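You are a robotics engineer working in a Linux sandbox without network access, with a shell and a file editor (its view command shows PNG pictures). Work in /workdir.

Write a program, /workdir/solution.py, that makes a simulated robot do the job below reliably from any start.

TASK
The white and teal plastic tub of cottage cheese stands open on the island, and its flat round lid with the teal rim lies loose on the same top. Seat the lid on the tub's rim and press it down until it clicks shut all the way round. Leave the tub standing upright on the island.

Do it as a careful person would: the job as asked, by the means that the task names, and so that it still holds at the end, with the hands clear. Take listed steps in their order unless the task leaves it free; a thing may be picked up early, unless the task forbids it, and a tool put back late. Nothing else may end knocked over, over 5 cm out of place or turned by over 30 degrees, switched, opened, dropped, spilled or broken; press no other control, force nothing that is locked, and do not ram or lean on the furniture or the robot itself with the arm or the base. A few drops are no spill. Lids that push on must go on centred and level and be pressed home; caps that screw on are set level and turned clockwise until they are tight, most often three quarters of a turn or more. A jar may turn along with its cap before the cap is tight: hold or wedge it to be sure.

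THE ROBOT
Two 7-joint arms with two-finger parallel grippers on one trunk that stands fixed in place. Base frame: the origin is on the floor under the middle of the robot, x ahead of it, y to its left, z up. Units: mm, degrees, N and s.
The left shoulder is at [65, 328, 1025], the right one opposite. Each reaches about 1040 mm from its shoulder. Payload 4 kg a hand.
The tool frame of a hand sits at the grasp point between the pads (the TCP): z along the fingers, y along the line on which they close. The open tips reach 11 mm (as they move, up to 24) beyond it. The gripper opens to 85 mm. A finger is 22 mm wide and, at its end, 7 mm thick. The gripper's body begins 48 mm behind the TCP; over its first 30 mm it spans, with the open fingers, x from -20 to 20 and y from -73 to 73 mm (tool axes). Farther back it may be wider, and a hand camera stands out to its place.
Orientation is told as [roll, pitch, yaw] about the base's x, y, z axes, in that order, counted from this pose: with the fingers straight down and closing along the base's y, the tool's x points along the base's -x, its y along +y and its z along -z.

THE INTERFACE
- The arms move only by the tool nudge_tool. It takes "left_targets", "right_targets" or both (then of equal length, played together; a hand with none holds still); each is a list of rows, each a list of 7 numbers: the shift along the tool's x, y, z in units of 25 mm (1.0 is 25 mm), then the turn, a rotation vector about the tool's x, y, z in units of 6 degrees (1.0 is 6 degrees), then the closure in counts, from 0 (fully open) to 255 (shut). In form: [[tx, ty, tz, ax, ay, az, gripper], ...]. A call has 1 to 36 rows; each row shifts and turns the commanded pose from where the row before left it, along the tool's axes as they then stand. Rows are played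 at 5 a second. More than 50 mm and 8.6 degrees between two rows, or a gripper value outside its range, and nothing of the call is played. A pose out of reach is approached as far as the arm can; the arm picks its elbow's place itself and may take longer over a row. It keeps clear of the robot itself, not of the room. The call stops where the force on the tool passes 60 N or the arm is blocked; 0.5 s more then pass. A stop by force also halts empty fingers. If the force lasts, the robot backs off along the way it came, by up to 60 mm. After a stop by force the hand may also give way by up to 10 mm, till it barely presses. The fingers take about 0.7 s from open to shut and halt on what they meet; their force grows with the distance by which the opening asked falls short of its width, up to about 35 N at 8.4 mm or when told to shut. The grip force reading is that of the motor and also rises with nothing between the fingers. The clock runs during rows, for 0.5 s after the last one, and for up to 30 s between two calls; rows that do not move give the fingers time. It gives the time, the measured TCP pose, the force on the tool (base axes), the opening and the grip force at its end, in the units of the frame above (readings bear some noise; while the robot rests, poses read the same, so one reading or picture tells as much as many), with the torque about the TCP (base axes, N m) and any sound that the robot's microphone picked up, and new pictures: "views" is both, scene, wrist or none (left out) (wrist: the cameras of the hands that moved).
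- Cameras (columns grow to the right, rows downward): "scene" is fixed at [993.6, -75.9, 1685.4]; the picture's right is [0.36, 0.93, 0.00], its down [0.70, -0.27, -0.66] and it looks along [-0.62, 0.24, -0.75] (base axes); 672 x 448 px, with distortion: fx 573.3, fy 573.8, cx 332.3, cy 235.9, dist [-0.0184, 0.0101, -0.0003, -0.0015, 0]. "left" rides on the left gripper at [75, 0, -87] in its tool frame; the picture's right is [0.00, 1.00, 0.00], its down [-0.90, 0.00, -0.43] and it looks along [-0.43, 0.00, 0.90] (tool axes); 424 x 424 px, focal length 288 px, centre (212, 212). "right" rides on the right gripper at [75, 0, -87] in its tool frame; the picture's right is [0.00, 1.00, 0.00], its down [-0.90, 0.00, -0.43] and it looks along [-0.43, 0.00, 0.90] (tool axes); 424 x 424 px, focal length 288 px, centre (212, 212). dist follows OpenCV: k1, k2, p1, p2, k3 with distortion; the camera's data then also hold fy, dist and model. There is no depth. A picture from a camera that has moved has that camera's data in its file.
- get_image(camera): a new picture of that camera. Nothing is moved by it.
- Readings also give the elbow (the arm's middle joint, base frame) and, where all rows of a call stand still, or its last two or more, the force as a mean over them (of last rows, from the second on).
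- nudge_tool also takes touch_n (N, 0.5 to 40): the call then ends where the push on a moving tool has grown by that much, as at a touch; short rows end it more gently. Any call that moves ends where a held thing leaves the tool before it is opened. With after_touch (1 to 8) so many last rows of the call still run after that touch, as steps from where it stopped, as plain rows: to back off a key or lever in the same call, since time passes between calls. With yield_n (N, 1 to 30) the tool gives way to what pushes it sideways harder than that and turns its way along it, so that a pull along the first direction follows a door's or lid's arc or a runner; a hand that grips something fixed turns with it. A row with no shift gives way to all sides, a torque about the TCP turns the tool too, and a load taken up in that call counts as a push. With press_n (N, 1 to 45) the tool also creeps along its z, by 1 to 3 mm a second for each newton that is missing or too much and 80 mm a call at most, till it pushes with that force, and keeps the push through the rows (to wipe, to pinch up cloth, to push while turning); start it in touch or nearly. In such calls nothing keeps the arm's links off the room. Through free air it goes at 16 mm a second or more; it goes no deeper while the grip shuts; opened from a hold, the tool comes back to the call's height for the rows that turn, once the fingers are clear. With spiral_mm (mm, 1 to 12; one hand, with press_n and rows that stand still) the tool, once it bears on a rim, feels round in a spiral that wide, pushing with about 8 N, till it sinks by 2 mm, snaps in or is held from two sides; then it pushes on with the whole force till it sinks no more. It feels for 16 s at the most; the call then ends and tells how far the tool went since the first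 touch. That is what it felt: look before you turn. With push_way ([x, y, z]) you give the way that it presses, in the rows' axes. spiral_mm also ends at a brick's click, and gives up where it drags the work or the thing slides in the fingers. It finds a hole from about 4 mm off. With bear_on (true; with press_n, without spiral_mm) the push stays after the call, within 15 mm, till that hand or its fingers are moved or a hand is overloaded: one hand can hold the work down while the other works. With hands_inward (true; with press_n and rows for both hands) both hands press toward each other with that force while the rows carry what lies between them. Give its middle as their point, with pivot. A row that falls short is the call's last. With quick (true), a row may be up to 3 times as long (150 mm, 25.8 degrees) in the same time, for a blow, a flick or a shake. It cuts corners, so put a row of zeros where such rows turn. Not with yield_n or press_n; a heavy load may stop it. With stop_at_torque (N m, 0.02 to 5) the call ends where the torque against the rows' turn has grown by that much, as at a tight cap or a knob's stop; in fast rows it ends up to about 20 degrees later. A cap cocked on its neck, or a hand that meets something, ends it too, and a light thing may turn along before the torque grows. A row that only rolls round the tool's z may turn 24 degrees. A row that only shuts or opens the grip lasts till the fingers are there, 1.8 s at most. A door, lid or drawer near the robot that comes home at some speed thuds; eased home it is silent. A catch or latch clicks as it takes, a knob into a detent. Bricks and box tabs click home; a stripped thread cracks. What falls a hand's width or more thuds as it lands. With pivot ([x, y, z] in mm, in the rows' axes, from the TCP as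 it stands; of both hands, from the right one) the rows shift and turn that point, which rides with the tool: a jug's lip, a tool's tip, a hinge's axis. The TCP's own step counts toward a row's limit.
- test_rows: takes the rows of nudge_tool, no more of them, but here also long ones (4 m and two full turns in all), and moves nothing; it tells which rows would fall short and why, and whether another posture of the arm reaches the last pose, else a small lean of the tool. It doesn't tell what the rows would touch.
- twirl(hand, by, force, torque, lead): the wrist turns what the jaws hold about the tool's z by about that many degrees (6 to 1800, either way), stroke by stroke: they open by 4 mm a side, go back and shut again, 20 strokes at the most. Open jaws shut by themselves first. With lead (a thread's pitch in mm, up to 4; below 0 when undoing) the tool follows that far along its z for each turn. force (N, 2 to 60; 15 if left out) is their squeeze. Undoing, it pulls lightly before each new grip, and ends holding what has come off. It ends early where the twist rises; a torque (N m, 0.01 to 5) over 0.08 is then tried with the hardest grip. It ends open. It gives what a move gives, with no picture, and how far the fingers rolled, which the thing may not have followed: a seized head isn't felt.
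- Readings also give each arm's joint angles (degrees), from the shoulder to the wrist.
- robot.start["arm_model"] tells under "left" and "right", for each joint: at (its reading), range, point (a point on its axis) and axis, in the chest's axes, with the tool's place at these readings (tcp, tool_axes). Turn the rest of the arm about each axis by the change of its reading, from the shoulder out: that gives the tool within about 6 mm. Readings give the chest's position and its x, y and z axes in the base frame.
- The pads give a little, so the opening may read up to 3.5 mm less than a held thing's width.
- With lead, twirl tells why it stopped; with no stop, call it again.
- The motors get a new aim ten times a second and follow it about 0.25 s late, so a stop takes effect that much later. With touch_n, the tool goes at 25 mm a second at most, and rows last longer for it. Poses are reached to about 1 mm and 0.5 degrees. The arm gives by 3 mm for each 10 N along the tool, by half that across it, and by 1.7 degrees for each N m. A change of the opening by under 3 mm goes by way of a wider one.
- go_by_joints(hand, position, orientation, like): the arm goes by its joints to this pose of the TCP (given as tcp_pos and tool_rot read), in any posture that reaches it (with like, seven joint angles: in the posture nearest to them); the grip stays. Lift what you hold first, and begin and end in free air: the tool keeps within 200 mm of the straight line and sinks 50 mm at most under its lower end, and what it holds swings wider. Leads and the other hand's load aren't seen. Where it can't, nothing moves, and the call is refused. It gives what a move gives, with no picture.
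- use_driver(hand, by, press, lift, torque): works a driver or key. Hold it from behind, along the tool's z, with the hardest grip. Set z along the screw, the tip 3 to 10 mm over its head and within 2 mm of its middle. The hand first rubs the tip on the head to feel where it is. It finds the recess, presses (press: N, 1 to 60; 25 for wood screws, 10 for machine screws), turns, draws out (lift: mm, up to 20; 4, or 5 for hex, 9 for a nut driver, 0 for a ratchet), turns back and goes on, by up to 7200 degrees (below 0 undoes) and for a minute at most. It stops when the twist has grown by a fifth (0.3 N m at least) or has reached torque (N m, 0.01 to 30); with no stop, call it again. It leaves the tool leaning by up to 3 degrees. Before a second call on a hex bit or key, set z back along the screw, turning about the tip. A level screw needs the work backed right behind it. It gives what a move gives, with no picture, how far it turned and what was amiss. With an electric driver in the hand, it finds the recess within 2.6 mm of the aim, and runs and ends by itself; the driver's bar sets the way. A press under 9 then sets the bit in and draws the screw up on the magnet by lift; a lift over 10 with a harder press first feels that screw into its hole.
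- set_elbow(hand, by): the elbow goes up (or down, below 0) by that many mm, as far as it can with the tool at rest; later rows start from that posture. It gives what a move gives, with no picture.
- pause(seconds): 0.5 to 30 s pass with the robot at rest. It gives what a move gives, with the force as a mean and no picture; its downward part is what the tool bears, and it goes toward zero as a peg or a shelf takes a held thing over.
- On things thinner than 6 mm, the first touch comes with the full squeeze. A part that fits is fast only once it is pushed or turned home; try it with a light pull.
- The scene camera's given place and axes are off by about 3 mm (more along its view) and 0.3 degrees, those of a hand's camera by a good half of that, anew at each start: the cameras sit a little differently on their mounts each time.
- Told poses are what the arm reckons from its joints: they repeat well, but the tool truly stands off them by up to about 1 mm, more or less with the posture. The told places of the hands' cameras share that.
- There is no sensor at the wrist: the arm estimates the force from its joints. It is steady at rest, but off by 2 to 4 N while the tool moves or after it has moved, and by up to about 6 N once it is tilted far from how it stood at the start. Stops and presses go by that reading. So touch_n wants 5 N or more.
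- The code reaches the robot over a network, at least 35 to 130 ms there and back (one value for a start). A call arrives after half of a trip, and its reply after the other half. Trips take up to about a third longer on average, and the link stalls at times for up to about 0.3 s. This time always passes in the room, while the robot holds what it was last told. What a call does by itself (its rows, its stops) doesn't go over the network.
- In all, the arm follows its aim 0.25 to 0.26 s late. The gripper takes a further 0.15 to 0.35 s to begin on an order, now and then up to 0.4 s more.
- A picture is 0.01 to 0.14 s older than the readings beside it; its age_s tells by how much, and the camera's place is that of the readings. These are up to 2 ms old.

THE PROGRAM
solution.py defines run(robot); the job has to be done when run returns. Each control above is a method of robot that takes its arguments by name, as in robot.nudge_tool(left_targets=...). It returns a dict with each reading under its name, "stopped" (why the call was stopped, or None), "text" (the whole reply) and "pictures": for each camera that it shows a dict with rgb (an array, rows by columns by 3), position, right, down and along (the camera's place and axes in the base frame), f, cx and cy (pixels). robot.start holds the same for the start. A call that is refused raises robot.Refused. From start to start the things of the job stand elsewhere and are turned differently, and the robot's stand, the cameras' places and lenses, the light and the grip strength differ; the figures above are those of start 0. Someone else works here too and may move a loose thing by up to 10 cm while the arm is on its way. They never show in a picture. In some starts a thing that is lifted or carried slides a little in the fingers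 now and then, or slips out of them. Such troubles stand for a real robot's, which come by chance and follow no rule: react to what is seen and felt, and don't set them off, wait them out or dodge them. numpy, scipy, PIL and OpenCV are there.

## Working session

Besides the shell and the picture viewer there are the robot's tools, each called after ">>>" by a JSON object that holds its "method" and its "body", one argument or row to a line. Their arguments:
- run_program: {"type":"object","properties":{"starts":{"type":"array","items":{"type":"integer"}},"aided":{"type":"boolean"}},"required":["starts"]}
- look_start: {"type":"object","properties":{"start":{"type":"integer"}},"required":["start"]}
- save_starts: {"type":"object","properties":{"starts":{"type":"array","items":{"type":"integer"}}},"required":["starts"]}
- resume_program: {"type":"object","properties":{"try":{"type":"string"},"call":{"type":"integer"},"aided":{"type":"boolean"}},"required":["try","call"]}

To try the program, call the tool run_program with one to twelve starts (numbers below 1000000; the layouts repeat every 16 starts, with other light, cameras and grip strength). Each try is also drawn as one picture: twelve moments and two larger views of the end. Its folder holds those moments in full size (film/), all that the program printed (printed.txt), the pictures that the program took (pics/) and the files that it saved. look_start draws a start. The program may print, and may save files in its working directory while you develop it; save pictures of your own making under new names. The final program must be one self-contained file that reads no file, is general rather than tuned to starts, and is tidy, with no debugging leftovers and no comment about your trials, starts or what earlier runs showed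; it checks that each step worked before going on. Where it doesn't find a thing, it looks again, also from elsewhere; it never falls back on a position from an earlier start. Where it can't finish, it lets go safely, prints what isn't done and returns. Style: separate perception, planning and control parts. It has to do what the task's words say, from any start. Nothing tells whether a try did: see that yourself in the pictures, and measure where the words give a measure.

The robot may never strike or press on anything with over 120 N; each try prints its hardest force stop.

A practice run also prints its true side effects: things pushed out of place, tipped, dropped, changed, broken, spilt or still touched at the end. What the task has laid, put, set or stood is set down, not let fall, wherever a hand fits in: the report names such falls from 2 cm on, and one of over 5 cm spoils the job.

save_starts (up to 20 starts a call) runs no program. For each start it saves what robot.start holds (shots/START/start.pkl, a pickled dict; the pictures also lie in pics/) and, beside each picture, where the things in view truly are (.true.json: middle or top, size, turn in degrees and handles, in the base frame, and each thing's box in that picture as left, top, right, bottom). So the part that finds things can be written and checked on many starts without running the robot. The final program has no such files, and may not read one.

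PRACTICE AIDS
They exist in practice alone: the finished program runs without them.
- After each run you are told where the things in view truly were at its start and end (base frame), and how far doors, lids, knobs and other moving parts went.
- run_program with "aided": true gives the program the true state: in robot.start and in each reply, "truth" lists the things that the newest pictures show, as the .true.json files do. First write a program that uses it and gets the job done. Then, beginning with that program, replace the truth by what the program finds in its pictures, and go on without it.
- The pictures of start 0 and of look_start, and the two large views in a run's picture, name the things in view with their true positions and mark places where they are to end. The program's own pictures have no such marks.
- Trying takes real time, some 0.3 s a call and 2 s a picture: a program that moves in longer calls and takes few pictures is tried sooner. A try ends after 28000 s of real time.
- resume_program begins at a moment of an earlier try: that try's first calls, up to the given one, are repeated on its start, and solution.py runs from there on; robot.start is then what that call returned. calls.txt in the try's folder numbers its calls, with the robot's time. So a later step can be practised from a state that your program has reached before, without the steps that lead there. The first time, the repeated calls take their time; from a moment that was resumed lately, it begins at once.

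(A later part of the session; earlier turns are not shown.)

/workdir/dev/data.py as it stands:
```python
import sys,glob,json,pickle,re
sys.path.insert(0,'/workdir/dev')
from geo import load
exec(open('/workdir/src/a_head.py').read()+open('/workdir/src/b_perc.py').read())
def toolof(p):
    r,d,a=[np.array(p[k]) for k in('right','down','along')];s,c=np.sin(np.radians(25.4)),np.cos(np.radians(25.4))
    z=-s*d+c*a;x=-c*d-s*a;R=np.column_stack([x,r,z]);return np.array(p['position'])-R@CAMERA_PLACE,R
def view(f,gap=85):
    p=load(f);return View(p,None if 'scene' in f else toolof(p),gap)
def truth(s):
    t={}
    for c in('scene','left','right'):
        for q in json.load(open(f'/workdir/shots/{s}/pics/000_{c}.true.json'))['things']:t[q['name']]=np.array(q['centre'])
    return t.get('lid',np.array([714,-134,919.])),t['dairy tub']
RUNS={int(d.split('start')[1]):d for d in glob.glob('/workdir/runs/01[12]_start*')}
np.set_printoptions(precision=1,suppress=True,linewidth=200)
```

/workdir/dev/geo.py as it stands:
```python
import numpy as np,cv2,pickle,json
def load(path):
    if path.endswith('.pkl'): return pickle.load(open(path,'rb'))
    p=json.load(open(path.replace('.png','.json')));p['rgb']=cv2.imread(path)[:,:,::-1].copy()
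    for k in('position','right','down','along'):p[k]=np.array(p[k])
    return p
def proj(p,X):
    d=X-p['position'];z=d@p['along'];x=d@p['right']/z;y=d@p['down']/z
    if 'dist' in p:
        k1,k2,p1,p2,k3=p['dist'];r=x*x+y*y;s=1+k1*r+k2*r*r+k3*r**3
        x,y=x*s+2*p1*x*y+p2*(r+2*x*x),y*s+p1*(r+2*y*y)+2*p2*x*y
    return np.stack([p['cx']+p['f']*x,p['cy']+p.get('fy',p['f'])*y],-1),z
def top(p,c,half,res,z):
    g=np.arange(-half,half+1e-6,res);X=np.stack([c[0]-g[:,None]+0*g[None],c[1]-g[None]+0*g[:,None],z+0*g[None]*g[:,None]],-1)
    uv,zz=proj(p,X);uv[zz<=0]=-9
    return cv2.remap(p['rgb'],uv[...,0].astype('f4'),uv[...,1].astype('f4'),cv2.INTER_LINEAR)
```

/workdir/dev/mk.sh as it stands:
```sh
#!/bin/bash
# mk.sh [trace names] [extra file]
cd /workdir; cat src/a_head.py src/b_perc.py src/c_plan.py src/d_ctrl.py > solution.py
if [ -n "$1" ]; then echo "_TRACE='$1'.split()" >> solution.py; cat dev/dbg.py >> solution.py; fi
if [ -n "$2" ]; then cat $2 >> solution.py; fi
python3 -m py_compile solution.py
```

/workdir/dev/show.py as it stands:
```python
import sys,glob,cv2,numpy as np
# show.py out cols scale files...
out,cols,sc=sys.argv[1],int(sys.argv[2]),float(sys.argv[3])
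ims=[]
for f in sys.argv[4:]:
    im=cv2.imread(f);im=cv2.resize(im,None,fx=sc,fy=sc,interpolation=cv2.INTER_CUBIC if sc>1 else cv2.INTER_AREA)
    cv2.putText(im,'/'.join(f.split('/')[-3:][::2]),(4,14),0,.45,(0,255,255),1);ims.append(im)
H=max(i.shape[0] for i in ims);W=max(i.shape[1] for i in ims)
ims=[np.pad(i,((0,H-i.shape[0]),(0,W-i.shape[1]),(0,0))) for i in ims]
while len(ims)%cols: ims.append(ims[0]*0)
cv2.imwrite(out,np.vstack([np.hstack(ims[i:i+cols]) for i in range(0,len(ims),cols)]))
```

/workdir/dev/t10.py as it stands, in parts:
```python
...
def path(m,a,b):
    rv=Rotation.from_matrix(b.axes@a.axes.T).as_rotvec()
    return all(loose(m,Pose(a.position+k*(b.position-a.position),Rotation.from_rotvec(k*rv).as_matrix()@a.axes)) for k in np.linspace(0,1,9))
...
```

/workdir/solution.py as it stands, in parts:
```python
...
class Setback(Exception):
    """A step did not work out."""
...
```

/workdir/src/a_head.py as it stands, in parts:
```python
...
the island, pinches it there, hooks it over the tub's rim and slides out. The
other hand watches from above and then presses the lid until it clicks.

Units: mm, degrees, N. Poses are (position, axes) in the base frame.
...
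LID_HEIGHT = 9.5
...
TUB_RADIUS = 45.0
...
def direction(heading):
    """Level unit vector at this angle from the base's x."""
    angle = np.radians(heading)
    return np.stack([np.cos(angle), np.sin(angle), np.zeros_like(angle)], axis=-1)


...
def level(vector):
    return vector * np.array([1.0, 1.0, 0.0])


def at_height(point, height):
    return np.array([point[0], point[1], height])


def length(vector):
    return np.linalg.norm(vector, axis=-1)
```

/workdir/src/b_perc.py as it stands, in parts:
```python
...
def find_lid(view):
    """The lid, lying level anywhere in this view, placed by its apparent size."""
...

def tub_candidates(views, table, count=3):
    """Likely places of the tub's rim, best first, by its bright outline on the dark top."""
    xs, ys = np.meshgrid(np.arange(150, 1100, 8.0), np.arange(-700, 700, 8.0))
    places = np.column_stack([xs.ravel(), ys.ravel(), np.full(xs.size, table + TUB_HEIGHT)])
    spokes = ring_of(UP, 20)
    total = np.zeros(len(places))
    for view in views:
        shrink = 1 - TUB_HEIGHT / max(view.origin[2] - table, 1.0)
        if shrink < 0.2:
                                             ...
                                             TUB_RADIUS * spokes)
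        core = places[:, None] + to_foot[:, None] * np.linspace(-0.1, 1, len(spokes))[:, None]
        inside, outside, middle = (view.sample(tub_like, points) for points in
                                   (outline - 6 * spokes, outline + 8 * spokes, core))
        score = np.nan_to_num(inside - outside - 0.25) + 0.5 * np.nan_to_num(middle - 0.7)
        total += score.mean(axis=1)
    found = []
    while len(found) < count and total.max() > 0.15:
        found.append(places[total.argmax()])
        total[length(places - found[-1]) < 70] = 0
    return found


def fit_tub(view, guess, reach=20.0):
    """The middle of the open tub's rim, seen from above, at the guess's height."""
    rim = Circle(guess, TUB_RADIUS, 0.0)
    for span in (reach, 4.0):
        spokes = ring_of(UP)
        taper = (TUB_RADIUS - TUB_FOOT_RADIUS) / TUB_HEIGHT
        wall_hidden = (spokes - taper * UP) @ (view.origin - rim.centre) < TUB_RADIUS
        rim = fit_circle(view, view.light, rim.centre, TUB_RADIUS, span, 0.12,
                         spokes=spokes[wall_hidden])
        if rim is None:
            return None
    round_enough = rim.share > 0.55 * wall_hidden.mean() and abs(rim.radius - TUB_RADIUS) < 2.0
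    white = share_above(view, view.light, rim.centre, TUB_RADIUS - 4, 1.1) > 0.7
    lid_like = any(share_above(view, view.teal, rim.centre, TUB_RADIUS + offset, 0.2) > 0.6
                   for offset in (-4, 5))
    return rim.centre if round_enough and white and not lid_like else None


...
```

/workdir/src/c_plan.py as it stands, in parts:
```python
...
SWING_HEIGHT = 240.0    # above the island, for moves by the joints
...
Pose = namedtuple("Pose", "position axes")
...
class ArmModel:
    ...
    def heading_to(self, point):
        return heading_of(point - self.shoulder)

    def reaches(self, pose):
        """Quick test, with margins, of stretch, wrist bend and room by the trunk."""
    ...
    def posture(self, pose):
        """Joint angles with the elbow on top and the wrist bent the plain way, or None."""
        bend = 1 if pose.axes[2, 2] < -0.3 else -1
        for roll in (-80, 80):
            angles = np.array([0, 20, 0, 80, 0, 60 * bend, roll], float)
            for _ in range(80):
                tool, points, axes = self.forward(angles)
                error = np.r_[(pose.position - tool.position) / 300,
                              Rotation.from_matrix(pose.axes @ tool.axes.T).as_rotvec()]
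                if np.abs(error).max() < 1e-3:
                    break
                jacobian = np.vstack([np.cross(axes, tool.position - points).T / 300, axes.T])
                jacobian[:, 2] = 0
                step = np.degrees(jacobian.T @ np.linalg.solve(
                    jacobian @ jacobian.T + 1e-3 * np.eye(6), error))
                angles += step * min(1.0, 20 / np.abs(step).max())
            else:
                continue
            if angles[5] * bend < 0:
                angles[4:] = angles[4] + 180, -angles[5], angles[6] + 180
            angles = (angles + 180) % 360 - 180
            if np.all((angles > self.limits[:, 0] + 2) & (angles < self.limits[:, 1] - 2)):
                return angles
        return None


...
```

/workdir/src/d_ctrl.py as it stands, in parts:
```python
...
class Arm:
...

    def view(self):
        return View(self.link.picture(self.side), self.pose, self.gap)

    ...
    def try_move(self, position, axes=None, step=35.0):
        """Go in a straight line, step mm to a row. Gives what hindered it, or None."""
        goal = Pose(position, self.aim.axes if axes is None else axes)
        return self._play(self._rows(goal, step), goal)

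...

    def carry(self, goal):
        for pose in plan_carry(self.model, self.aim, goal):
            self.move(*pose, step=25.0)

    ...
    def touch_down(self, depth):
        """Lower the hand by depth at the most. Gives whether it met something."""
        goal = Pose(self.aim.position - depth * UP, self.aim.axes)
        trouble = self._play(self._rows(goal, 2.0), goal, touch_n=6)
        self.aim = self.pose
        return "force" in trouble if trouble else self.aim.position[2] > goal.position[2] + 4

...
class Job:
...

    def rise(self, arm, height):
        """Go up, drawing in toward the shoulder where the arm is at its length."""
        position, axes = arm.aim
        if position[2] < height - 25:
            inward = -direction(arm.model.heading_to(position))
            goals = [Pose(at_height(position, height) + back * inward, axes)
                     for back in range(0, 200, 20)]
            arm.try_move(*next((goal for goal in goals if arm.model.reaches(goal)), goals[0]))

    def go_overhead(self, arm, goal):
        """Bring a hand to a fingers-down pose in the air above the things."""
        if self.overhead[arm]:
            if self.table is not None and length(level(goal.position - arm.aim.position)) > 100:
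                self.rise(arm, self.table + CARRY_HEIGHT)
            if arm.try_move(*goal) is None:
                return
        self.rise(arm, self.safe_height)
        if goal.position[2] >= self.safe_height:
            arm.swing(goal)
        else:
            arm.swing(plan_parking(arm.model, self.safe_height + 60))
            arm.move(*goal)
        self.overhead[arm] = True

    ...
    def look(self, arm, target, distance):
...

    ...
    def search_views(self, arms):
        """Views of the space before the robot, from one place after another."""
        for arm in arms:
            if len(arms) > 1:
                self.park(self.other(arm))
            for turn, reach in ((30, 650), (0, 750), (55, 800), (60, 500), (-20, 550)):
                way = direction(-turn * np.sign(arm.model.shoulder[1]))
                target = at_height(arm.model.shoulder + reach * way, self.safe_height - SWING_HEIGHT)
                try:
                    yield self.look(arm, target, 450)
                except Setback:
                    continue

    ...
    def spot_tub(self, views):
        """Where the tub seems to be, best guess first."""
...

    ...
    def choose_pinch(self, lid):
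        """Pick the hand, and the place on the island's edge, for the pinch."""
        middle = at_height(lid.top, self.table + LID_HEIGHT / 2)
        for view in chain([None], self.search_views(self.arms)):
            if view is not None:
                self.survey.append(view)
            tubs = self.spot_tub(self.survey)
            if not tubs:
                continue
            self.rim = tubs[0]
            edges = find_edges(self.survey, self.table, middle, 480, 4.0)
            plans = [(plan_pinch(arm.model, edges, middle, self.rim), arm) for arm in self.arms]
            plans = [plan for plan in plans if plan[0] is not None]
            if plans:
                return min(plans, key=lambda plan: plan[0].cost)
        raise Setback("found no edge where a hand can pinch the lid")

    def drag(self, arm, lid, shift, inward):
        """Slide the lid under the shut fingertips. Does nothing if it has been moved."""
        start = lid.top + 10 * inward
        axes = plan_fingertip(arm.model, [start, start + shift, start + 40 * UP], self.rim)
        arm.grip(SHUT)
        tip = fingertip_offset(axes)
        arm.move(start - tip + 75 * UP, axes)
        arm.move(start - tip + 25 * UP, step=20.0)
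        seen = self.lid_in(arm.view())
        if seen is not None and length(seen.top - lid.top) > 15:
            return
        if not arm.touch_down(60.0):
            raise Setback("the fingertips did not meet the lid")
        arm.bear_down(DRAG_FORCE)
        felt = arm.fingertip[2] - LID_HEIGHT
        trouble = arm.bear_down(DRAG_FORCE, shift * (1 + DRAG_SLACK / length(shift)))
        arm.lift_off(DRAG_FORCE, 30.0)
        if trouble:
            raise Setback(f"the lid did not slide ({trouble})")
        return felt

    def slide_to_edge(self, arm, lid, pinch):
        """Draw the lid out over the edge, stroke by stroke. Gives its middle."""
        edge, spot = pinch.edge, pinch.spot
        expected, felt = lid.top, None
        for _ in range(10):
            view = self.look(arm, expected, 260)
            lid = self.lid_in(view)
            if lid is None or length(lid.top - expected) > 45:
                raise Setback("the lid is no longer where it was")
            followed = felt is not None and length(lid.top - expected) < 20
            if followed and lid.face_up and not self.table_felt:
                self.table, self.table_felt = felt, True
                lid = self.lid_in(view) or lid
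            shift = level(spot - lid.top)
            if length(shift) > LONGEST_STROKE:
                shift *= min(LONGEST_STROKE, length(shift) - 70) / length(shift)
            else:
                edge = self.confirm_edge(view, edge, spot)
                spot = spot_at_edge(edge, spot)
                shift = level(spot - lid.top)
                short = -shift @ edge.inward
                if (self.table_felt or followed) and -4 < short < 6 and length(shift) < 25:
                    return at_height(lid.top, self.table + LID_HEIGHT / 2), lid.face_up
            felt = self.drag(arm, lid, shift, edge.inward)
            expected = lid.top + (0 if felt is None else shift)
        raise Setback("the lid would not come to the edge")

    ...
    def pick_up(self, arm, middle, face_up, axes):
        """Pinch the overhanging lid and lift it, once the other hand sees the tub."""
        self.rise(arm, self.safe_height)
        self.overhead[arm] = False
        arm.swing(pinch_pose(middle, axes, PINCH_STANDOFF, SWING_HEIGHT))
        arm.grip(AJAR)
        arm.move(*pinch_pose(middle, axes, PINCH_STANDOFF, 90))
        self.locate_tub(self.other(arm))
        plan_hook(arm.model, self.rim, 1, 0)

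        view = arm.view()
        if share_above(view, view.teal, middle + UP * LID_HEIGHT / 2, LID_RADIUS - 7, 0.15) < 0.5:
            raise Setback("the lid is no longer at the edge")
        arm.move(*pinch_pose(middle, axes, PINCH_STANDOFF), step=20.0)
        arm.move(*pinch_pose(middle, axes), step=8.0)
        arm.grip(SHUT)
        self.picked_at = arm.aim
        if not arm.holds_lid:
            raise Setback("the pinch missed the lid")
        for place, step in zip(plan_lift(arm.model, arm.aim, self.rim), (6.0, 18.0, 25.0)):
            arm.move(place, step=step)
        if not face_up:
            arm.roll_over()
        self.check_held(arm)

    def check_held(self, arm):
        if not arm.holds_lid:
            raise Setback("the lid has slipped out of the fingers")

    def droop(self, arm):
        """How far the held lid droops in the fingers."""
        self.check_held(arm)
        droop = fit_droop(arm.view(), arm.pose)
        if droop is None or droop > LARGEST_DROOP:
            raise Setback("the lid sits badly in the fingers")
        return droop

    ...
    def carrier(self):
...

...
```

```bash
cd /workdir; ls runs/048_start36 runs/048_start36/pics | head -60; sed -n 1,30p runs/048_start36/calls.txt | cut -c1-220; ls shots | head -50; cat dev/t10.py
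```

```text
runs/048_start36:
calls.txt
film
film.png
pics
printed.txt
solution.py

runs/048_start36/pics:
000_left.json
000_left.png
000_right.json
000_right.png
000_scene.json
000_scene.png
001_right.json
001_right.png
002_left.json
002_left.png
007_right.json
007_right.png
009_right.json
009_right.png
010_scene.json
010_scene.png
012_right.json
012_right.png
014_right.json
014_right.png
015_left.json
015_left.png
017_right.json
017_right.png
020_right.json
020_right.png
021_scene.json
021_scene.png
023_right.json
023_right.png
028_right.json
028_right.png
038_right.json
038_right.png
043_right.json
043_right.png
052_right.json
052_right.png
060_left.json
060_left.png
061_right.json
061_right.png
069_right.json
069_right.png
073_left.json
073_left.png
074_right.json
074_right.png
076_right.json
076_right.png
077_left.json
1 0.1 s get_image
2 0.3 s get_image
3 7.5 s go_by_joints
4 15.5 s go_by_joints
5 15.6 s get_image
6 18.0 s nudge_tool
7 18.2 s get_image
8 18.3 s get_image
9 19.9 s nudge_tool
10 20.1 s get_image
11 21.8 s nudge_tool
12 21.9 s get_image
13 22.1 s get_image
14 23.1 s nudge_tool
15 23.3 s get_image
16 25.1 s nudge_tool
17 25.3 s get_image
18 25.4 s get_image
19 27.0 s nudge_tool
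20 27.1 s get_image
21 29.8 s nudge_tool
22 30.8 s nudge_tool
23 32.1 s nudge_tool
24 32.2 s get_image
25 36.0 s nudge_tool
26 38.2 s nudge_tool
27 41.2 s nudge_tool
28 42.9 s nudge_tool
29 44.1 s nudge_tool
30 46.9 s nudge_tool
0
1
10
11
12
13
14
15
2
3
4
5
6
7
8
9
from data import *
exec(open('/workdir/src/c_plan.py').read())
import collections
rng=np.random.default_rng(int(sys.argv[1]) if len(sys.argv)>1 else 0);C=collections.Counter()
def loose(m,pose):
    wrist=pose.position-m.hand*pose.axes[:,2];s=length(wrist-m.shoulder)
    return 262<s<m.upper_arm+m.forearm-5 and (wrist-m.shoulder)[0]>30
def path(m,a,b):
    rv=Rotation.from_matrix(b.axes@a.axes.T).as_rotvec()
    return all(loose(m,Pose(a.position+k*(b.position-a.position),Rotation.from_rotvec(k*rv).as_matrix()@a.axes)) for k in np.linspace(0,1,9))
for s in sorted(RUNS):
    lid0,tub0=truth(s);fs=sorted(glob.glob(RUNS[s]+'/pics/*.png'));R=[f for f in fs if 'right' in f];L=[f for f in fs if 'left' in f]
    st=pickle.load(open(f'/workdir/shots/{s}/start.pkl','rb'))
    E=find_edges([view(R[0]),view(L[0]),view(R[1]),view(R[2])],914,lid0,450,4.0)
    M={h:ArmModel(st['arm_model'][h],np.array(st['chest position'])) for h in('right','left')}
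    for k in range(24):
        d=rng.uniform(50,100)*direction(rng.uniform(0,360));lid=lid0+d*(k%2);rim=at_height(tub0+d*(1-k%2),1023.3)
        if any(lid@e.inward-e.offset<45 or rim@e.inward-e.offset<45 for e in E) or length(level(lid-rim))<100: continue
        why='ok';h=None
        try:
            P=[(plan_pinch(m,E,lid,rim),h) for h,m in M.items()];P=[p for p in P if p[0]]
            if not P: raise Setback('no pinch')
            p,h=min(P,key=lambda p:p[0].cost);m=M[h];o=M['left' if h=='right' else 'right']
            n=int(length(p.spot-lid)/130)+1
            for i in range(n):
                a=lid+(p.spot-lid)*i/n+[0,0,5]+10*p.edge.inward;plan_look(m,a,260)
                plan_fingertip(m,[a,a+(p.spot-lid)/n,a+40*UP],rim)
            pin=pinch_pose(p.spot,p.axes);lift=plan_lift(m,pin,rim);hi=Pose(lift[-1],p.axes)
            if length(level(lift[-1]-pin.position))<30: C['short lift']+=1
            look=plan_look(o,rim,250)
            for droop in(0,25):
                hook=plan_hook(m,rim,p.axes[2,1],droop);b=plan_approach(m,hi.position,hook,914+CARRY_HEIGHT)
                w=[hi]+plan_carry(m,hi,b)
                if len(w)>2: C['arch']+=1
                if not all(path(m,*ab) for ab in zip(w,w[1:])): raise Setback(f'path1 {droop}')
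                if not path(m,b,hook): raise Setback('path2')
                if m.posture(hook) is None: raise Setback(f'posture {droop}')
            top=rim+4.5*UP
            plan_fingertip(o,[top+UP*50,*points_round(top)])
            for w in direction(np.arange(0,360,60.)): 
                plan_fingertip(o,[top+UP*50,top-80*w-15*UP,top-50*w-15*UP])
        except Setback as e: why=str(e);print(s,h,why,lid[:2],rim[:2])
        C[h,why]+=1
print(C)
```

View /workdir/runs/048_start36/film.png

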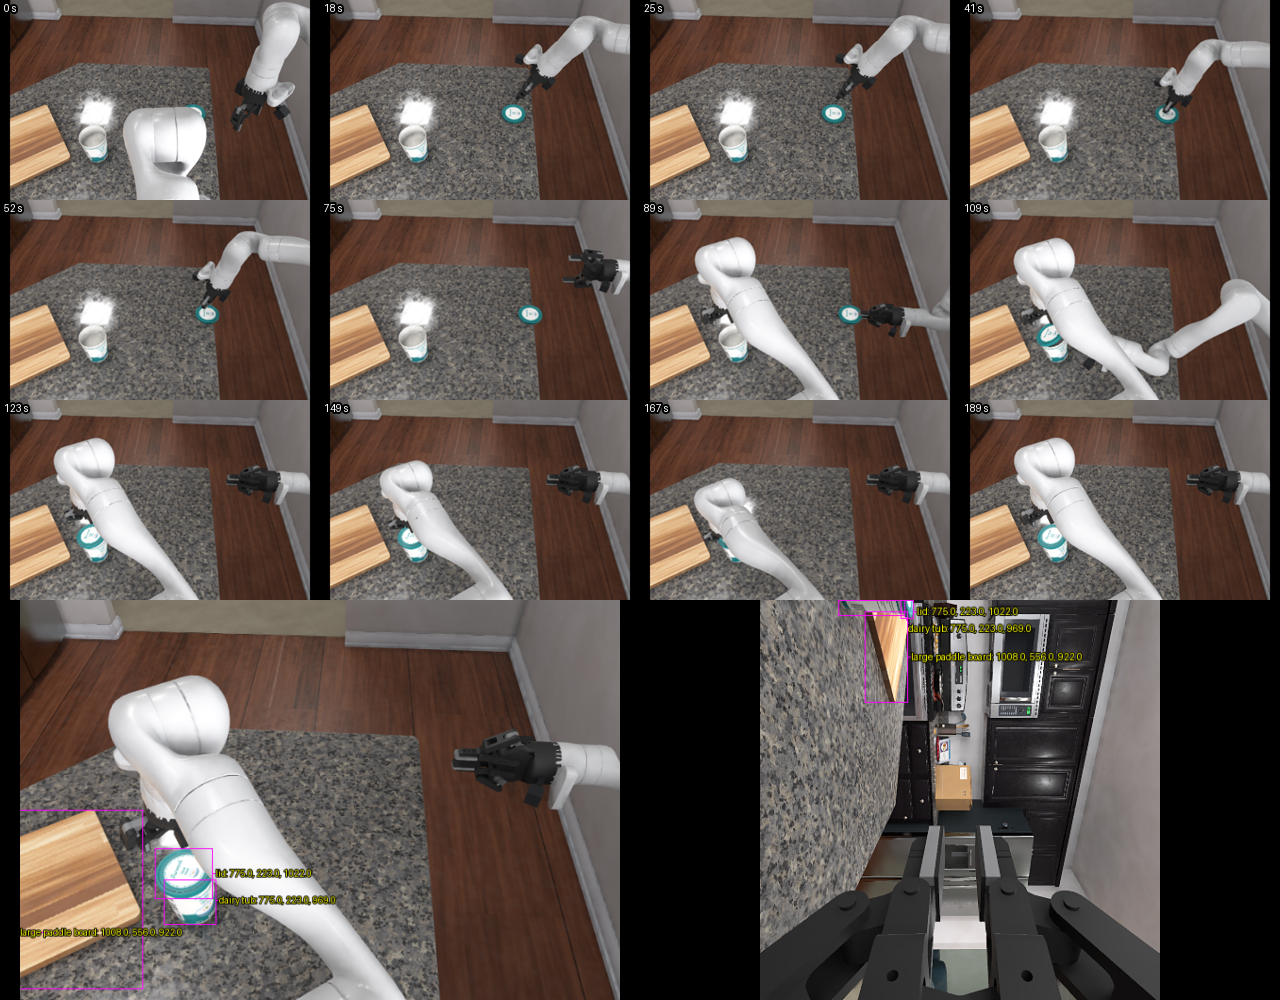

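```bash
cd /workdir/dev; cat data.py; cat > t11.py <<'E'
from data import *
exec(open('/workdir/src/c_plan.py').read())
P='/workdir/runs/048_start36/pics/'
for names in (['010_scene','001_right','002_left','007_right','009_right'],['021_scene','014_right','015_left','017_right','020_right']):
    V=[view(P+n+'.png') for n in names]
    lid=find_lid(V[-1]); table=lid.top[2]-LID_HEIGHT
    print(lid,table)
    print(tub_candidates(V,table))
    for n,v in zip(names,V): print(n,tub_candidates([v],table))
E
python3 t11.py; python3 show.py /tmp/m.png 3 1 /workdir/runs/048_start36/pics/{010_scene,001_right,002_left,007_right,009_right,012_right}.png
```

```text
import sys,glob,json,pickle,re
sys.path.insert(0,'/workdir/dev')
from geo import load
exec(open('/workdir/src/a_head.py').read()+open('/workdir/src/b_perc.py').read())
def toolof(p):
    r,d,a=[np.array(p[k]) for k in('right','down','along')];s,c=np.sin(np.radians(25.4)),np.cos(np.radians(25.4))
    z=-s*d+c*a;x=-c*d-s*a;R=np.column_stack([x,r,z]);return np.array(p['position'])-R@CAMERA_PLACE,R
def view(f,gap=85):
    p=load(f);return View(p,None if 'scene' in f else toolof(p),gap)
def truth(s):
    t={}
    for c in('scene','left','right'):
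        for q in json.load(open(f'/workdir/shots/{s}/pics/000_{c}.true.json'))['things']:t[q['name']]=np.array(q['centre'])
    return t.get('lid',np.array([714,-134,919.])),t['dairy tub']
RUNS={int(d.split('start')[1]):d for d in glob.glob('/workdir/runs/01[12]_start*')}
np.set_printoptions(precision=1,suppress=True,linewidth=200)
Lid(top=array([ 677.9, -169.3,  921.3]), face_up=True) 911.7587446775619
[array([ 662. , -164. , 1021.1]), array([ 774. ,  220. , 1021.1]), array([ 758. , -620. , 1021.1])]
010_scene [array([ 766. ,  220. , 1021.1]), array([ 854. ,  116. , 1021.1]), array([ 734. , -492. , 1021.1])]
001_right [array([ 518. ,  -36. , 1021.1])]
002_left [array([ 782. ,  228. , 1021.1]), array([ 470. ,  284. , 1021.1])]
007_right [array([ 662. , -172. , 1021.1]), array([ 758. ,  -36. , 1021.1]), array([ 774. ,  236. , 1021.1])]
009_right [array([ 782. ,  -84. , 1021.1]), array([ 662. , -164. , 1021.1]), array([ 902. , -196. , 1021.1])]
Lid(top=array([ 677.9, -169.1,  921.3]), face_up=True) 911.7660066214261
[array([ 774. ,  220. , 1021.1]), array([ 662. , -164. , 1021.1]), array([ 606. ,  460. , 1021.1])]
021_scene [array([ 766. ,  220. , 1021.1]), array([ 742. , -500. , 1021.1]), array([ 854. ,  116. , 1021.1])]
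014_right [array([ 686. , -164. , 1021.1]), array([ 990. , -228. , 1021.1]), array([ 806. ,  -76. , 1021.1])]
015_left [array([ 774. ,  220. , 1021.1]), array([ 606. ,  460. , 1021.1]), array([ 814. ,  292. , 1021.1])]
017_right [array([ 798. ,  -52. , 1021.1]), array([ 678. , -180. , 1021.1]), array([1030. , -220. , 1021.1])]
020_right [array([ 782. ,  -84. , 1021.1]), array([ 662. , -164. , 1021.1]), array([ 902. , -196. , 1021.1])]
```

View /tmp/m.png

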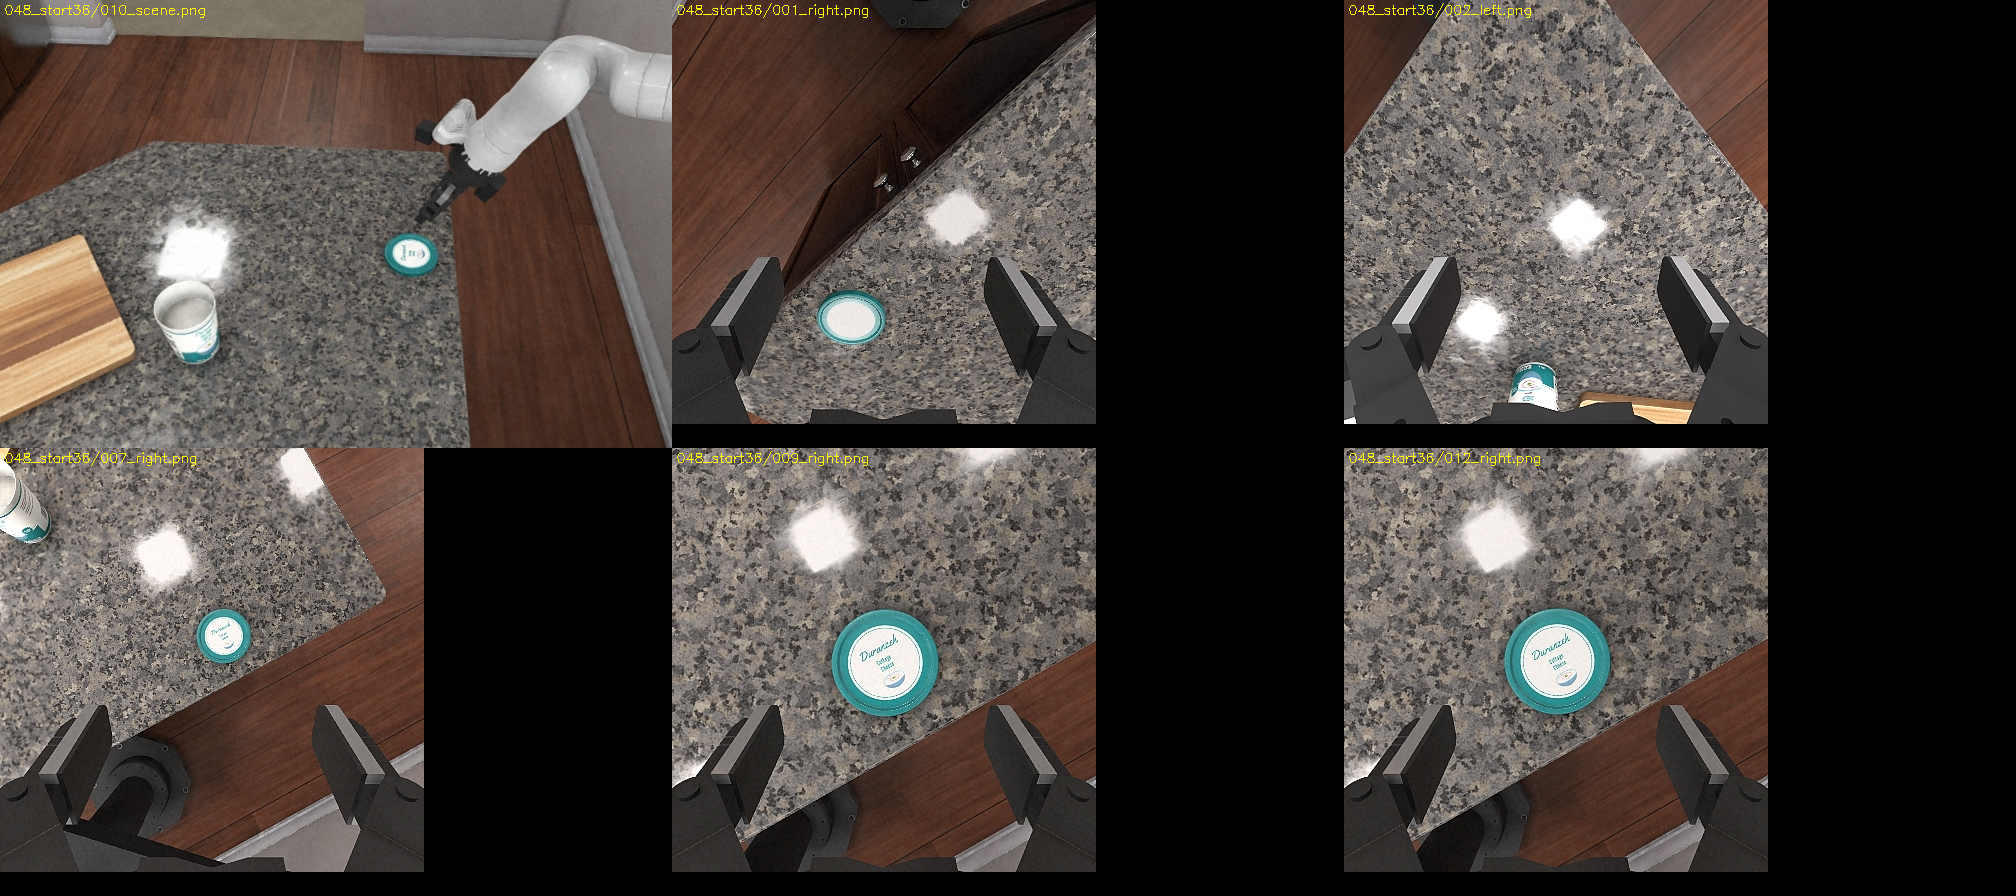

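```bash
cd /workdir; python3 - <<'E'
import re
p='src/d_ctrl.py';s=open(p).read()
s=s.replace("""            tubs = self.spot_tub(self.survey)
            if not tubs:
""","""            tubs = [place for place in self.spot_tub(self.survey)
                    if length(level(place - middle)) > TUB_RADIUS + 15]
            if not tubs:
""")
s=s.replace("""                way = direction(-turn * np.sign(arm.model.shoulder[1]))
                target = at_height(arm.model.shoulder + reach * way, self.safe_height - SWING_HEIGHT)
                try:
                    yield self.look(arm, target, 450)
""","""                shoulder = arm.model.shoulder
                target = shoulder + reach * direction(-turn * np.sign(shoulder[1]))
                try:
                    yield self.look(arm, at_height(target, self.safe_height - SWING_HEIGHT), 450)
""")
open(p,'w').write(s)
E
cd dev; cat > t12.py <<'E'
from data import *
import os
src=open('/workdir/src/b_perc.py').read()
f=src[src.index('def tub_candidates'):src.index('def fit_tub')].replace('found.append(places[total.argmax()])','found.append(places[total.argmax()]);SC.append(total.max())')
SC=[];exec(f)
for d in sorted(glob.glob('/workdir/runs/03[134]_start*')+glob.glob('/workdir/runs/048_start*')):
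    s=int(d.split('start')[1]);fs=sorted(glob.glob(d+'/pics/*.png'))
    fs=[f for f in fs if not os.path.basename(f).startswith('000')]
    k=next(i for i,f in enumerate(fs) if 'scene' in f and i>=4)
    use=[f for f in fs[:k] if 'scene' not in f]+[fs[k]]
    V=[view(f) for f in use];lid=find_lid(V[-2]);table=lid.top[2]-LID_HEIGHT
    tub=truth(s%16)[1];SC.clear();C=tub_candidates(V,table,4)
    print(s,len(V),round(table),[(('TUB' if length(level(c-tub))<35 else 'lid' if length(level(c-lid.top))<60 else 'x'),round(float(sc),2)) for c,sc in zip(C,SC)])
E
python3 t12.py
```

```text
3 5 916 [('TUB', 1.09), ('lid', 0.24)]
4 5 913 [('TUB', 0.89), ('lid', 0.31), ('x', 0.26)]
5 5 914 [('TUB', 1.32), ('lid', 0.63), ('x', 0.3), ('x', 0.18)]
6 5 911 [('TUB', 1.08)]
7 5 913 [('TUB', 0.41), ('lid', 0.32), ('x', 0.18), ('x', 0.17)]
9 5 914 [('TUB', 1.98), ('lid', 0.3)]
10 5 913 [('TUB', 0.66), ('lid', 0.36), ('x', 0.2), ('x', 0.17)]
11 5 915 [('TUB', 1.85), ('lid', 0.3)]
12 5 913 [('TUB', 0.69), ('x', 0.25), ('lid', 0.16)]
13 5 912 [('TUB', 1.11), ('lid', 0.42), ('x', 0.19), ('x', 0.17)]
14 5 917 [('TUB', 0.94), ('lid', 0.43), ('x', 0.2)]
15 5 911 [('TUB', 0.63), ('lid', 0.37), ('x', 0.21)]
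4 5 913 [('TUB', 0.89), ('lid', 0.3), ('x', 0.26)]
8 5 914 [('TUB', 0.65), ('lid', 0.36)]
16 5 912 [('TUB', 0.48), ('lid', 0.33), ('x', 0.31)]
17 5 913 [('TUB', 0.59), ('x', 0.21), ('lid', 0.17), ('x', 0.17)]
18 5 916 [('TUB', 1.02), ('lid', 0.37)]
19 5 911 [('TUB', 1.12)]
20 5 915 [('TUB', 1.08), ('lid', 0.4), ('x', 0.33), ('x', 0.22)]
21 5 915 [('TUB', 1.52), ('lid', 0.7), ('x', 0.32), ('x', 0.18)]
22 5 913 [('TUB', 1.24), ('x', 0.19)]
23 5 915 [('TUB', 0.88), ('lid', 0.32), ('x', 0.21)]
24 5 915 [('TUB', 0.92), ('lid', 0.29)]
25 5 914 [('TUB', 1.62), ('lid', 0.43), ('x', 0.17)]
26 5 915 [('TUB', 1.02), ('lid', 0.28), ('x', 0.27)]
27 5 910 [('TUB', 1.52), ('lid', 0.38), ('x', 0.17)]
28 5 908 [('TUB', 0.47), ('lid', 0.41)]
29 5 909 [('TUB', 0.71), ('x', 0.33), ('lid', 0.28)]
30 5 911 [('TUB', 0.98), ('lid', 0.42)]
31 5 912 [('TUB', 0.63), ('lid', 0.28), ('x', 0.27)]
32 5 914 [('TUB', 1.04), ('lid', 0.45), ('x', 0.3), ('x', 0.27)]
33 5 912 [('TUB', 0.27), ('x', 0.17)]
34 5 909 [('TUB', 1.11), ('lid', 0.57), ('x', 0.3)]
35 5 914 [('TUB', 1.63), ('lid', 0.16)]
36 5 912 [('lid', 0.8), ('TUB', 0.74), ('x', 0.19), ('x', 0.18)]
37 5 911 [('TUB', 1.09)]
38 5 912 [('TUB', 1.12), ('x', 0.2)]
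39 5 916 [('TUB', 0.89), ('lid', 0.45), ('x', 0.28), ('x', 0.26)]
```

```bash
cd /workdir; python3 - <<'E'
p='src/a_head.py';s=open(p).read()
s=s.replace("""other hand watches from above and then presses the lid until it clicks.
""","""other hand watches from above, nudges the lid to the middle, presses it until
it clicks, and then presses it all the way round.
""")
open(p,'w').write(s)
p='src/d_ctrl.py';s=open(p).read()
s=s.replace('''        """Slide the lid under the shut fingertips. Does nothing if it has been moved."""
''','''        """Slide the lid under the shut fingertips. Gives the island's height as felt.

        Does nothing, and gives None, if the lid has been moved meanwhile.
        """
''')
s=s.replace('''            return
        if not arm.touch_down(60.0):''','''            return None
        if not arm.touch_down(60.0):''')
s=s.replace('''"""Draw the lid out over the edge, stroke by stroke. Gives its middle."""''','''"""Draw the lid out over the edge. Gives its middle, and whether it is face up."""''')
open(p,'w').write(s)
E
tail -c 200 src/c_plan.py | cat -A | tail -4; tail -c 100 src/d_ctrl.py | cat -A | tail -4
dev/mk.sh; python3 - <<'E'
import ast,re,collections
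src=open('/workdir/solution.py').read();t=ast.parse(src)
loads=collections.Counter()
for n in ast.walk(t):
    if isinstance(n,ast.Name) and isinstance(n.ctx,ast.Load): loads[n.id]+=1
    if isinstance(n,ast.Attribute) and isinstance(n.ctx,ast.Load): loads[n.attr]+=1
for n in ast.walk(t):
    if isinstance(n,(ast.FunctionDef,ast.ClassDef)) and not loads[n.name] and n.name not in('__init__','run'): print('unused def',n.name)
    if isinstance(n,ast.Attribute) and isinstance(n.ctx,ast.Store) and not loads[n.attr]: print('unused attr',n.attr)
    if isinstance(n,ast.Name) and isinstance(n.ctx,ast.Store) and not loads[n.id] and n.id!='_': print('unused name',n.id)
    if isinstance(n,ast.alias) and not loads[n.asname or n.name]: print('unused import',n.name)
    if isinstance(n,ast.FunctionDef):
        used={m.id for m in ast.walk(n) if isinstance(m,ast.Name) and isinstance(m.ctx,ast.Load)}
        for a in n.args.args:
            if a.arg not in used: print('unused arg',n.name,a.arg)
        for m in ast.walk(n):
            if isinstance(m,ast.Name) and isinstance(m.ctx,ast.Store) and m.id not in used and m.id!='_': print('unused local',n.name,m.id)
for i,l in enumerate(src.splitlines(),1):
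    if len(l)>100 or l!=l.rstrip(): print('line',i)
print(len(src.splitlines()),re.findall(r'.*(?:print|open\(|truth|imwrite).*',src))
E
grep -n -B4 -A3 '^# Planning\|^# Control\|^# Perception' solution.py
```

```text
        halfway = Pose((start.position + goal.position) / 2 + lift * UP, axes)$
        if model.reaches(halfway):$
            return [halfway, goal] if lift else [goal]$
    return [goal]$
be confirmed shut all round.")$
    else:$
        print("Not done: the lid is not shut on the tub.")$
unused arg rise self
unused arg check_held self
1347 ['            print("The lid is shut all round and the tub stands on the island.")', '            print(f"Setback: {setback}.")', '        print("Not done: the lid clicked, but could not be confirmed shut all round.")', '        print("Not done: the lid is not shut on the tub.")']
64-    return np.linalg.norm(vector, axis=-1)
65-
66-
67-# ----------------------------------------------------------------------------
68:# Perception
69-# ----------------------------------------------------------------------------
70-
71-Circle = namedtuple("Circle", "centre radius share")
--
369-    return edges
370-
371-
372-# ----------------------------------------------------------------------------
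373:# Planning
374-# ----------------------------------------------------------------------------
375-
376-OVERHANG = 33.0         # how far the lid is drawn out over the island's edge
--
644-        if model.reaches(halfway):
645-            return [halfway, goal] if lift else [goal]
646-    return [goal]
647-# ----------------------------------------------------------------------------
648:# Control
649-# ----------------------------------------------------------------------------
650-
651-OPEN, AJAR, LOOSE, SHUT = 0, 160, 211, 255
```

```bash
cd /workdir; printf '\n\n' >> src/c_plan.py; python3 - <<'E'
import re
p='src/d_ctrl.py';s=open(p).read()
rise=s[s.index("    def rise(self, arm, height):"):s.index("    def go_overhead")]
s=s.replace(rise,"")
new_rise='''    def rise(self, height):
        """Go up, drawing in toward the shoulder where the arm is at its length."""
        position, axes = self.aim
        if position[2] < height - 25:
            inward = -direction(self.model.heading_to(position))
            goals = [Pose(at_height(position, height) + back * inward, axes)
                     for back in range(0, 200, 20)]
            self.try_move(*next((goal for goal in goals if self.model.reaches(goal)), goals[0]))

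'''
s=s.replace("    def carry(self, goal):",new_rise+"    def carry(self, goal):")
s=s.replace("self.rise(arm, ","arm.rise(")
held=s[s.index("    def check_held(self, arm):"):s.index("    def droop(self, arm):")]
s=s.replace(held,"")
s=s.replace("    def view(self):\n",'''    def check_held(self):
        if not self.holds_lid:
            raise Setback("the lid has slipped out of the fingers")

    def view(self):
''')
s=s.replace("self.check_held(arm)","arm.check_held()")
s=s.replace('''        print("Not done: the lid is not shut on the tub.")
''','''        print("Not done: the lid is not shut on the tub.")
    if job.carrier() is not None:
        print("The lid could not be laid down safely and is still in the hand.")
''')
open(p,'w').write(s)
E
grep -n "rise(\|check_held" src/d_ctrl.py dev/*.py | grep -v "^dev/old"; dev/mk.sh; md5sum solution.py; tail -22 solution.py
```

```text
src/d_ctrl.py:82:    def check_held(self):
src/d_ctrl.py:135:    def rise(self, height):
src/d_ctrl.py:232:                arm.rise(self.table + CARRY_HEIGHT)
src/d_ctrl.py:235:        arm.rise(self.safe_height)
src/d_ctrl.py:425:        arm.rise(self.safe_height)
src/d_ctrl.py:446:        arm.check_held()
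src/d_ctrl.py:450:        arm.check_held()
src/d_ctrl.py:460:        arm.rise(height)
src/d_ctrl.py:471:            arm.check_held()
src/d_ctrl.py:516:        arm.check_held()
src/d_ctrl.py:659:                arm.rise(self.safe_height + 60)
src/d_ctrl.py:665:                arm.rise(self.table + CARRY_HEIGHT + 30)
src/d_ctrl.py:677:        arm.rise(self.table + CARRY_HEIGHT + 30)
a69ce013091650ea6bc9ccacd25a2298  solution.py
        if self.carrier() is not None and (last or self.hold_retried):
            self.put_back(self.carrier())
        self.hold_retried = self.carrier() is not None


def run(robot):
    job = Job(robot)
    for attempt in range(1, ATTEMPTS + 1):
        try:
            job.attempt()
            print("The lid is shut all round and the tub stands on the island.")
            return
        except Setback as setback:
            print(f"Setback: {setback}.")
        with suppress(Setback):
            job.recover(last=attempt == ATTEMPTS)
    if job.link.clicked:
        print("Not done: the lid clicked, but could not be confirmed shut all round.")
    else:
        print("Not done: the lid is not shut on the tub.")
    if job.carrier() is not None:
        print("The lid could not be laid down safely and is still in the hand.")
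```

>>> {"method": "run_program", "body": {
  "starts": [1040,1041,1042,1043,1044,1045,1046,1047,1048,1049,1050,1051],
  "aided": false
}}

```text
start 1040: the program ran to its end; ended at 164 s after 102 calls; force stops 0; side effects: none; picture: runs/049_start1040/film.png
truly, at the start (base frame, mm): dairy tub middle [709.0, 247.0, 969.0], turned 84.0 degrees; lid middle [643.0, -64.0, 919.0], turned -45.0 degrees
truly, at the end (base frame, mm): dairy tub middle [709.0, 248.0, 969.0], turned 84.0 degrees; lid middle [709.0, 248.0, 1022.0], turned -49.0 degrees
truly, parts that move: island cupboard right door turns from 0 (shut) to 95 (open) degrees: 0 at the start, 0 to 0 on the way, 0 at the end
The lid is shut all round and the tub stands on the island.

start 1041: the program ran to its end; ended at 167 s after 104 calls; force stops 0; side effects: none; picture: runs/049_start1041/film.png
truly, at the start (base frame, mm): dairy tub middle [498.0, 257.0, 969.0], turned -131.0 degrees; lid middle [679.0, -99.0, 919.0], turned -45.0 degrees
truly, at the end (base frame, mm): dairy tub middle [498.0, 257.0, 969.0], turned -131.0 degrees; lid middle [498.0, 257.0, 1022.0], turned -37.0 degrees
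truly, parts that move: island cupboard right door turns from 0 (shut) to 95 (open) degrees: 0 at the start, 0 to 0 on the way, 0 at the end
The lid is shut all round and the tub stands on the island.

start 1042: the program ran to its end; ended at 191 s after 124 calls; force stops 0; side effects: none; picture: runs/049_start1042/film.png
truly, at the start (base frame, mm): dairy tub middle [479.0, 175.0, 969.0], turned 15.0 degrees; lid middle [643.0, -63.0, 919.0], turned -45.0 degrees
truly, at the end (base frame, mm): dairy tub middle [477.0, 171.0, 969.0], turned 16.0 degrees; lid middle [477.0, 171.0, 1022.0], turned -21.0 degrees
truly, parts that move: island cupboard right door turns from 0 (shut) to 95 (open) degrees: 0 at the start, 0 to 0 on the way, 0 at the end
The lid is shut all round and the tub stands on the island.

start 1043: the program ran to its end; ended at 175 s after 112 calls; force stops 0; side effects: none; picture: runs/049_start1043/film.png
truly, at the start (base frame, mm): dairy tub middle [545.0, 59.0, 969.0], turned -99.0 degrees; lid middle [679.0, -99.0, 919.0], turned -45.0 degrees
truly, at the end (base frame, mm): dairy tub middle [545.0, 58.0, 969.0], turned -99.0 degrees; lid middle [545.0, 58.0, 1022.0], turned -25.0 degrees
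truly, parts that move: island cupboard right door turns from 0 (shut) to 95 (open) degrees: 0 at the start, 0 to 0 on the way, 0 at the end
The lid is shut all round and the tub stands on the island.

start 1044: the program ran to its end; ended at 179 s after 109 calls; force stops 0; side effects: none; picture: runs/049_start1044/film.png
truly, at the start (base frame, mm): dairy tub middle [774.0, 223.0, 969.0], turned -83.0 degrees; lid middle [679.0, -169.0, 919.0], turned -45.0 degrees
truly, at the end (base frame, mm): dairy tub middle [775.0, 223.0, 969.0], turned -83.0 degrees; lid middle [775.0, 223.0, 1022.0], turned -52.0 degrees; large paddle board middle [1008.0, 556.0, 922.0], turned -99.0 degrees
truly, parts that move: island cupboard right door turns from 0 (shut) to 95 (open) degrees: 0 at the start, 0 to 0 on the way, 0 at the end
The lid is shut all round and the tub stands on the island.

start 1045: the program ran to its end; ended at 163 s after 99 calls; force stops 0; side effects: none; picture: runs/049_start1045/film.png
truly, at the start (base frame, mm): dairy tub middle [637.0, 131.0, 969.0], turned -118.0 degrees; lid middle [714.0, -134.0, 919.0], turned -45.0 degrees
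truly, at the end (base frame, mm): dairy tub middle [637.0, 131.0, 969.0], turned -118.0 degrees; lid middle [637.0, 131.0, 1022.0], turned -52.0 degrees
truly, parts that move: island cupboard right door turns from 0 (shut) to 95 (open) degrees: 0 at the start, 0 to 0 on the way, 0 at the end
The lid is shut all round and the tub stands on the island.

start 1046: the program ran to its end; ended at 181 s after 112 calls; force stops 0; side effects: none; picture: runs/049_start1046/film.png
truly, at the start (base frame, mm): dairy tub middle [544.0, 95.0, 969.0], turned -35.0 degrees; lid middle [679.0, -169.0, 919.0], turned -45.0 degrees
truly, at the end (base frame, mm): dairy tub middle [545.0, 95.0, 969.0], turned -35.0 degrees; lid middle [545.0, 95.0, 1022.0], turned -24.0 degrees
truly, parts that move: island cupboard right door turns from 0 (shut) to 95 (open) degrees: 0 at the start, 0 to 0 on the way, 0 at the end
The lid is shut all round and the tub stands on the island.

start 1047: the program ran to its end; ended at 177 s after 111 calls; force stops 0; side effects: none; picture: runs/049_start1047/film.png
truly, at the start (base frame, mm): dairy tub middle [737.0, 262.0, 969.0], turned -162.0 degrees
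truly, at the end (base frame, mm): dairy tub middle [737.0, 262.0, 969.0], turned -162.0 degrees; lid middle [737.0, 262.0, 1022.0], turned -49.0 degrees
truly, parts that move: island cupboard right door turns from 0 (shut) to 95 (open) degrees: 0 at the start, 0 to 0 on the way, 0 at the end
The lid is shut all round and the tub stands on the island.

start 1048: the program ran to its end; ended at 203 s after 115 calls; force stops 0; side effects: none; picture: runs/049_start1048/film.png
truly, at the start (base frame, mm): dairy tub middle [701.0, -67.0, 969.0], turned 176.0 degrees; lid middle [410.0, 50.0, 919.0], turned -90.0 degrees
truly, at the end (base frame, mm): dairy tub middle [701.0, -67.0, 969.0], turned 176.0 degrees; lid middle [701.0, -67.0, 1022.0], turned -134.0 degrees
The lid is shut all round and the tub stands on the island.

start 1049: the program ran to its end; ended at 149 s after 96 calls; force stops 0; side effects: none; picture: runs/049_start1049/film.png
truly, at the start (base frame, mm): dairy tub middle [778.0, -21.0, 969.0], turned 123.0 degrees; lid middle [679.0, -99.0, 919.0], turned -45.0 degrees
truly, at the end (base frame, mm): dairy tub middle [778.0, -21.0, 969.0], turned 123.0 degrees; lid middle [778.0, -21.0, 1022.0], turned -65.0 degrees
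truly, parts that move: island cupboard right door turns from 0 (shut) to 95 (open) degrees: 0 at the start, 0 to 0 on the way, 0 at the end
The lid is shut all round and the tub stands on the island.

start 1050: the program ran to its end; ended at 178 s after 110 calls; force stops 0; side effects: none; picture: runs/049_start1050/film.png
truly, at the start (base frame, mm): dairy tub middle [452.0, 398.0, 969.0], turned -172.0 degrees; lid middle [679.0, -99.0, 919.0], turned -45.0 degrees
truly, at the end (base frame, mm): dairy tub middle [452.0, 398.0, 969.0], turned -172.0 degrees; lid middle [452.0, 398.0, 1022.0], turned -30.0 degrees
truly, parts that move: island cupboard right door turns from 0 (shut) to 95 (open) degrees: 0 at the start, 0 to 0 on the way, 0 at the end
The lid is shut all round and the tub stands on the island.

start 1051: the program ran to its end; ended at 174 s after 118 calls; force stops 0; side effects: none; picture: runs/049_start1051/film.png
truly, at the start (base frame, mm): dairy tub middle [593.0, 104.0, 969.0], turned -79.0 degrees; lid middle [643.0, -134.0, 919.0], turned -45.0 degrees
truly, at the end (base frame, mm): dairy tub middle [594.0, 104.0, 969.0], turned -79.0 degrees; lid middle [594.0, 104.0, 1022.0], turned -37.0 degrees
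truly, parts that move: island cupboard right door turns from 0 (shut) to 95 (open) degrees: 0 at the start, 0 to 0 on the way, 0 at the end
The lid is shut all round and the tub stands on the island.
```

```bash
cd /workdir; ls runs/049_start1040/film; F=""; for d in runs/049_start*; do F="$F $(ls $d/pics/*.png | tail -1)"; done; python3 dev/show.py /tmp/m.png 4 1 $F; grep -c . runs/049_start1042/calls.txt
```

```text
00_0s.png
01_15s.png
02_29s.png
03_40s.png
04_52s.png
05_69s.png
06_89s.png
07_100s.png
08_112s.png
09_125s.png
10_149s.png
11_164s.png
124
```

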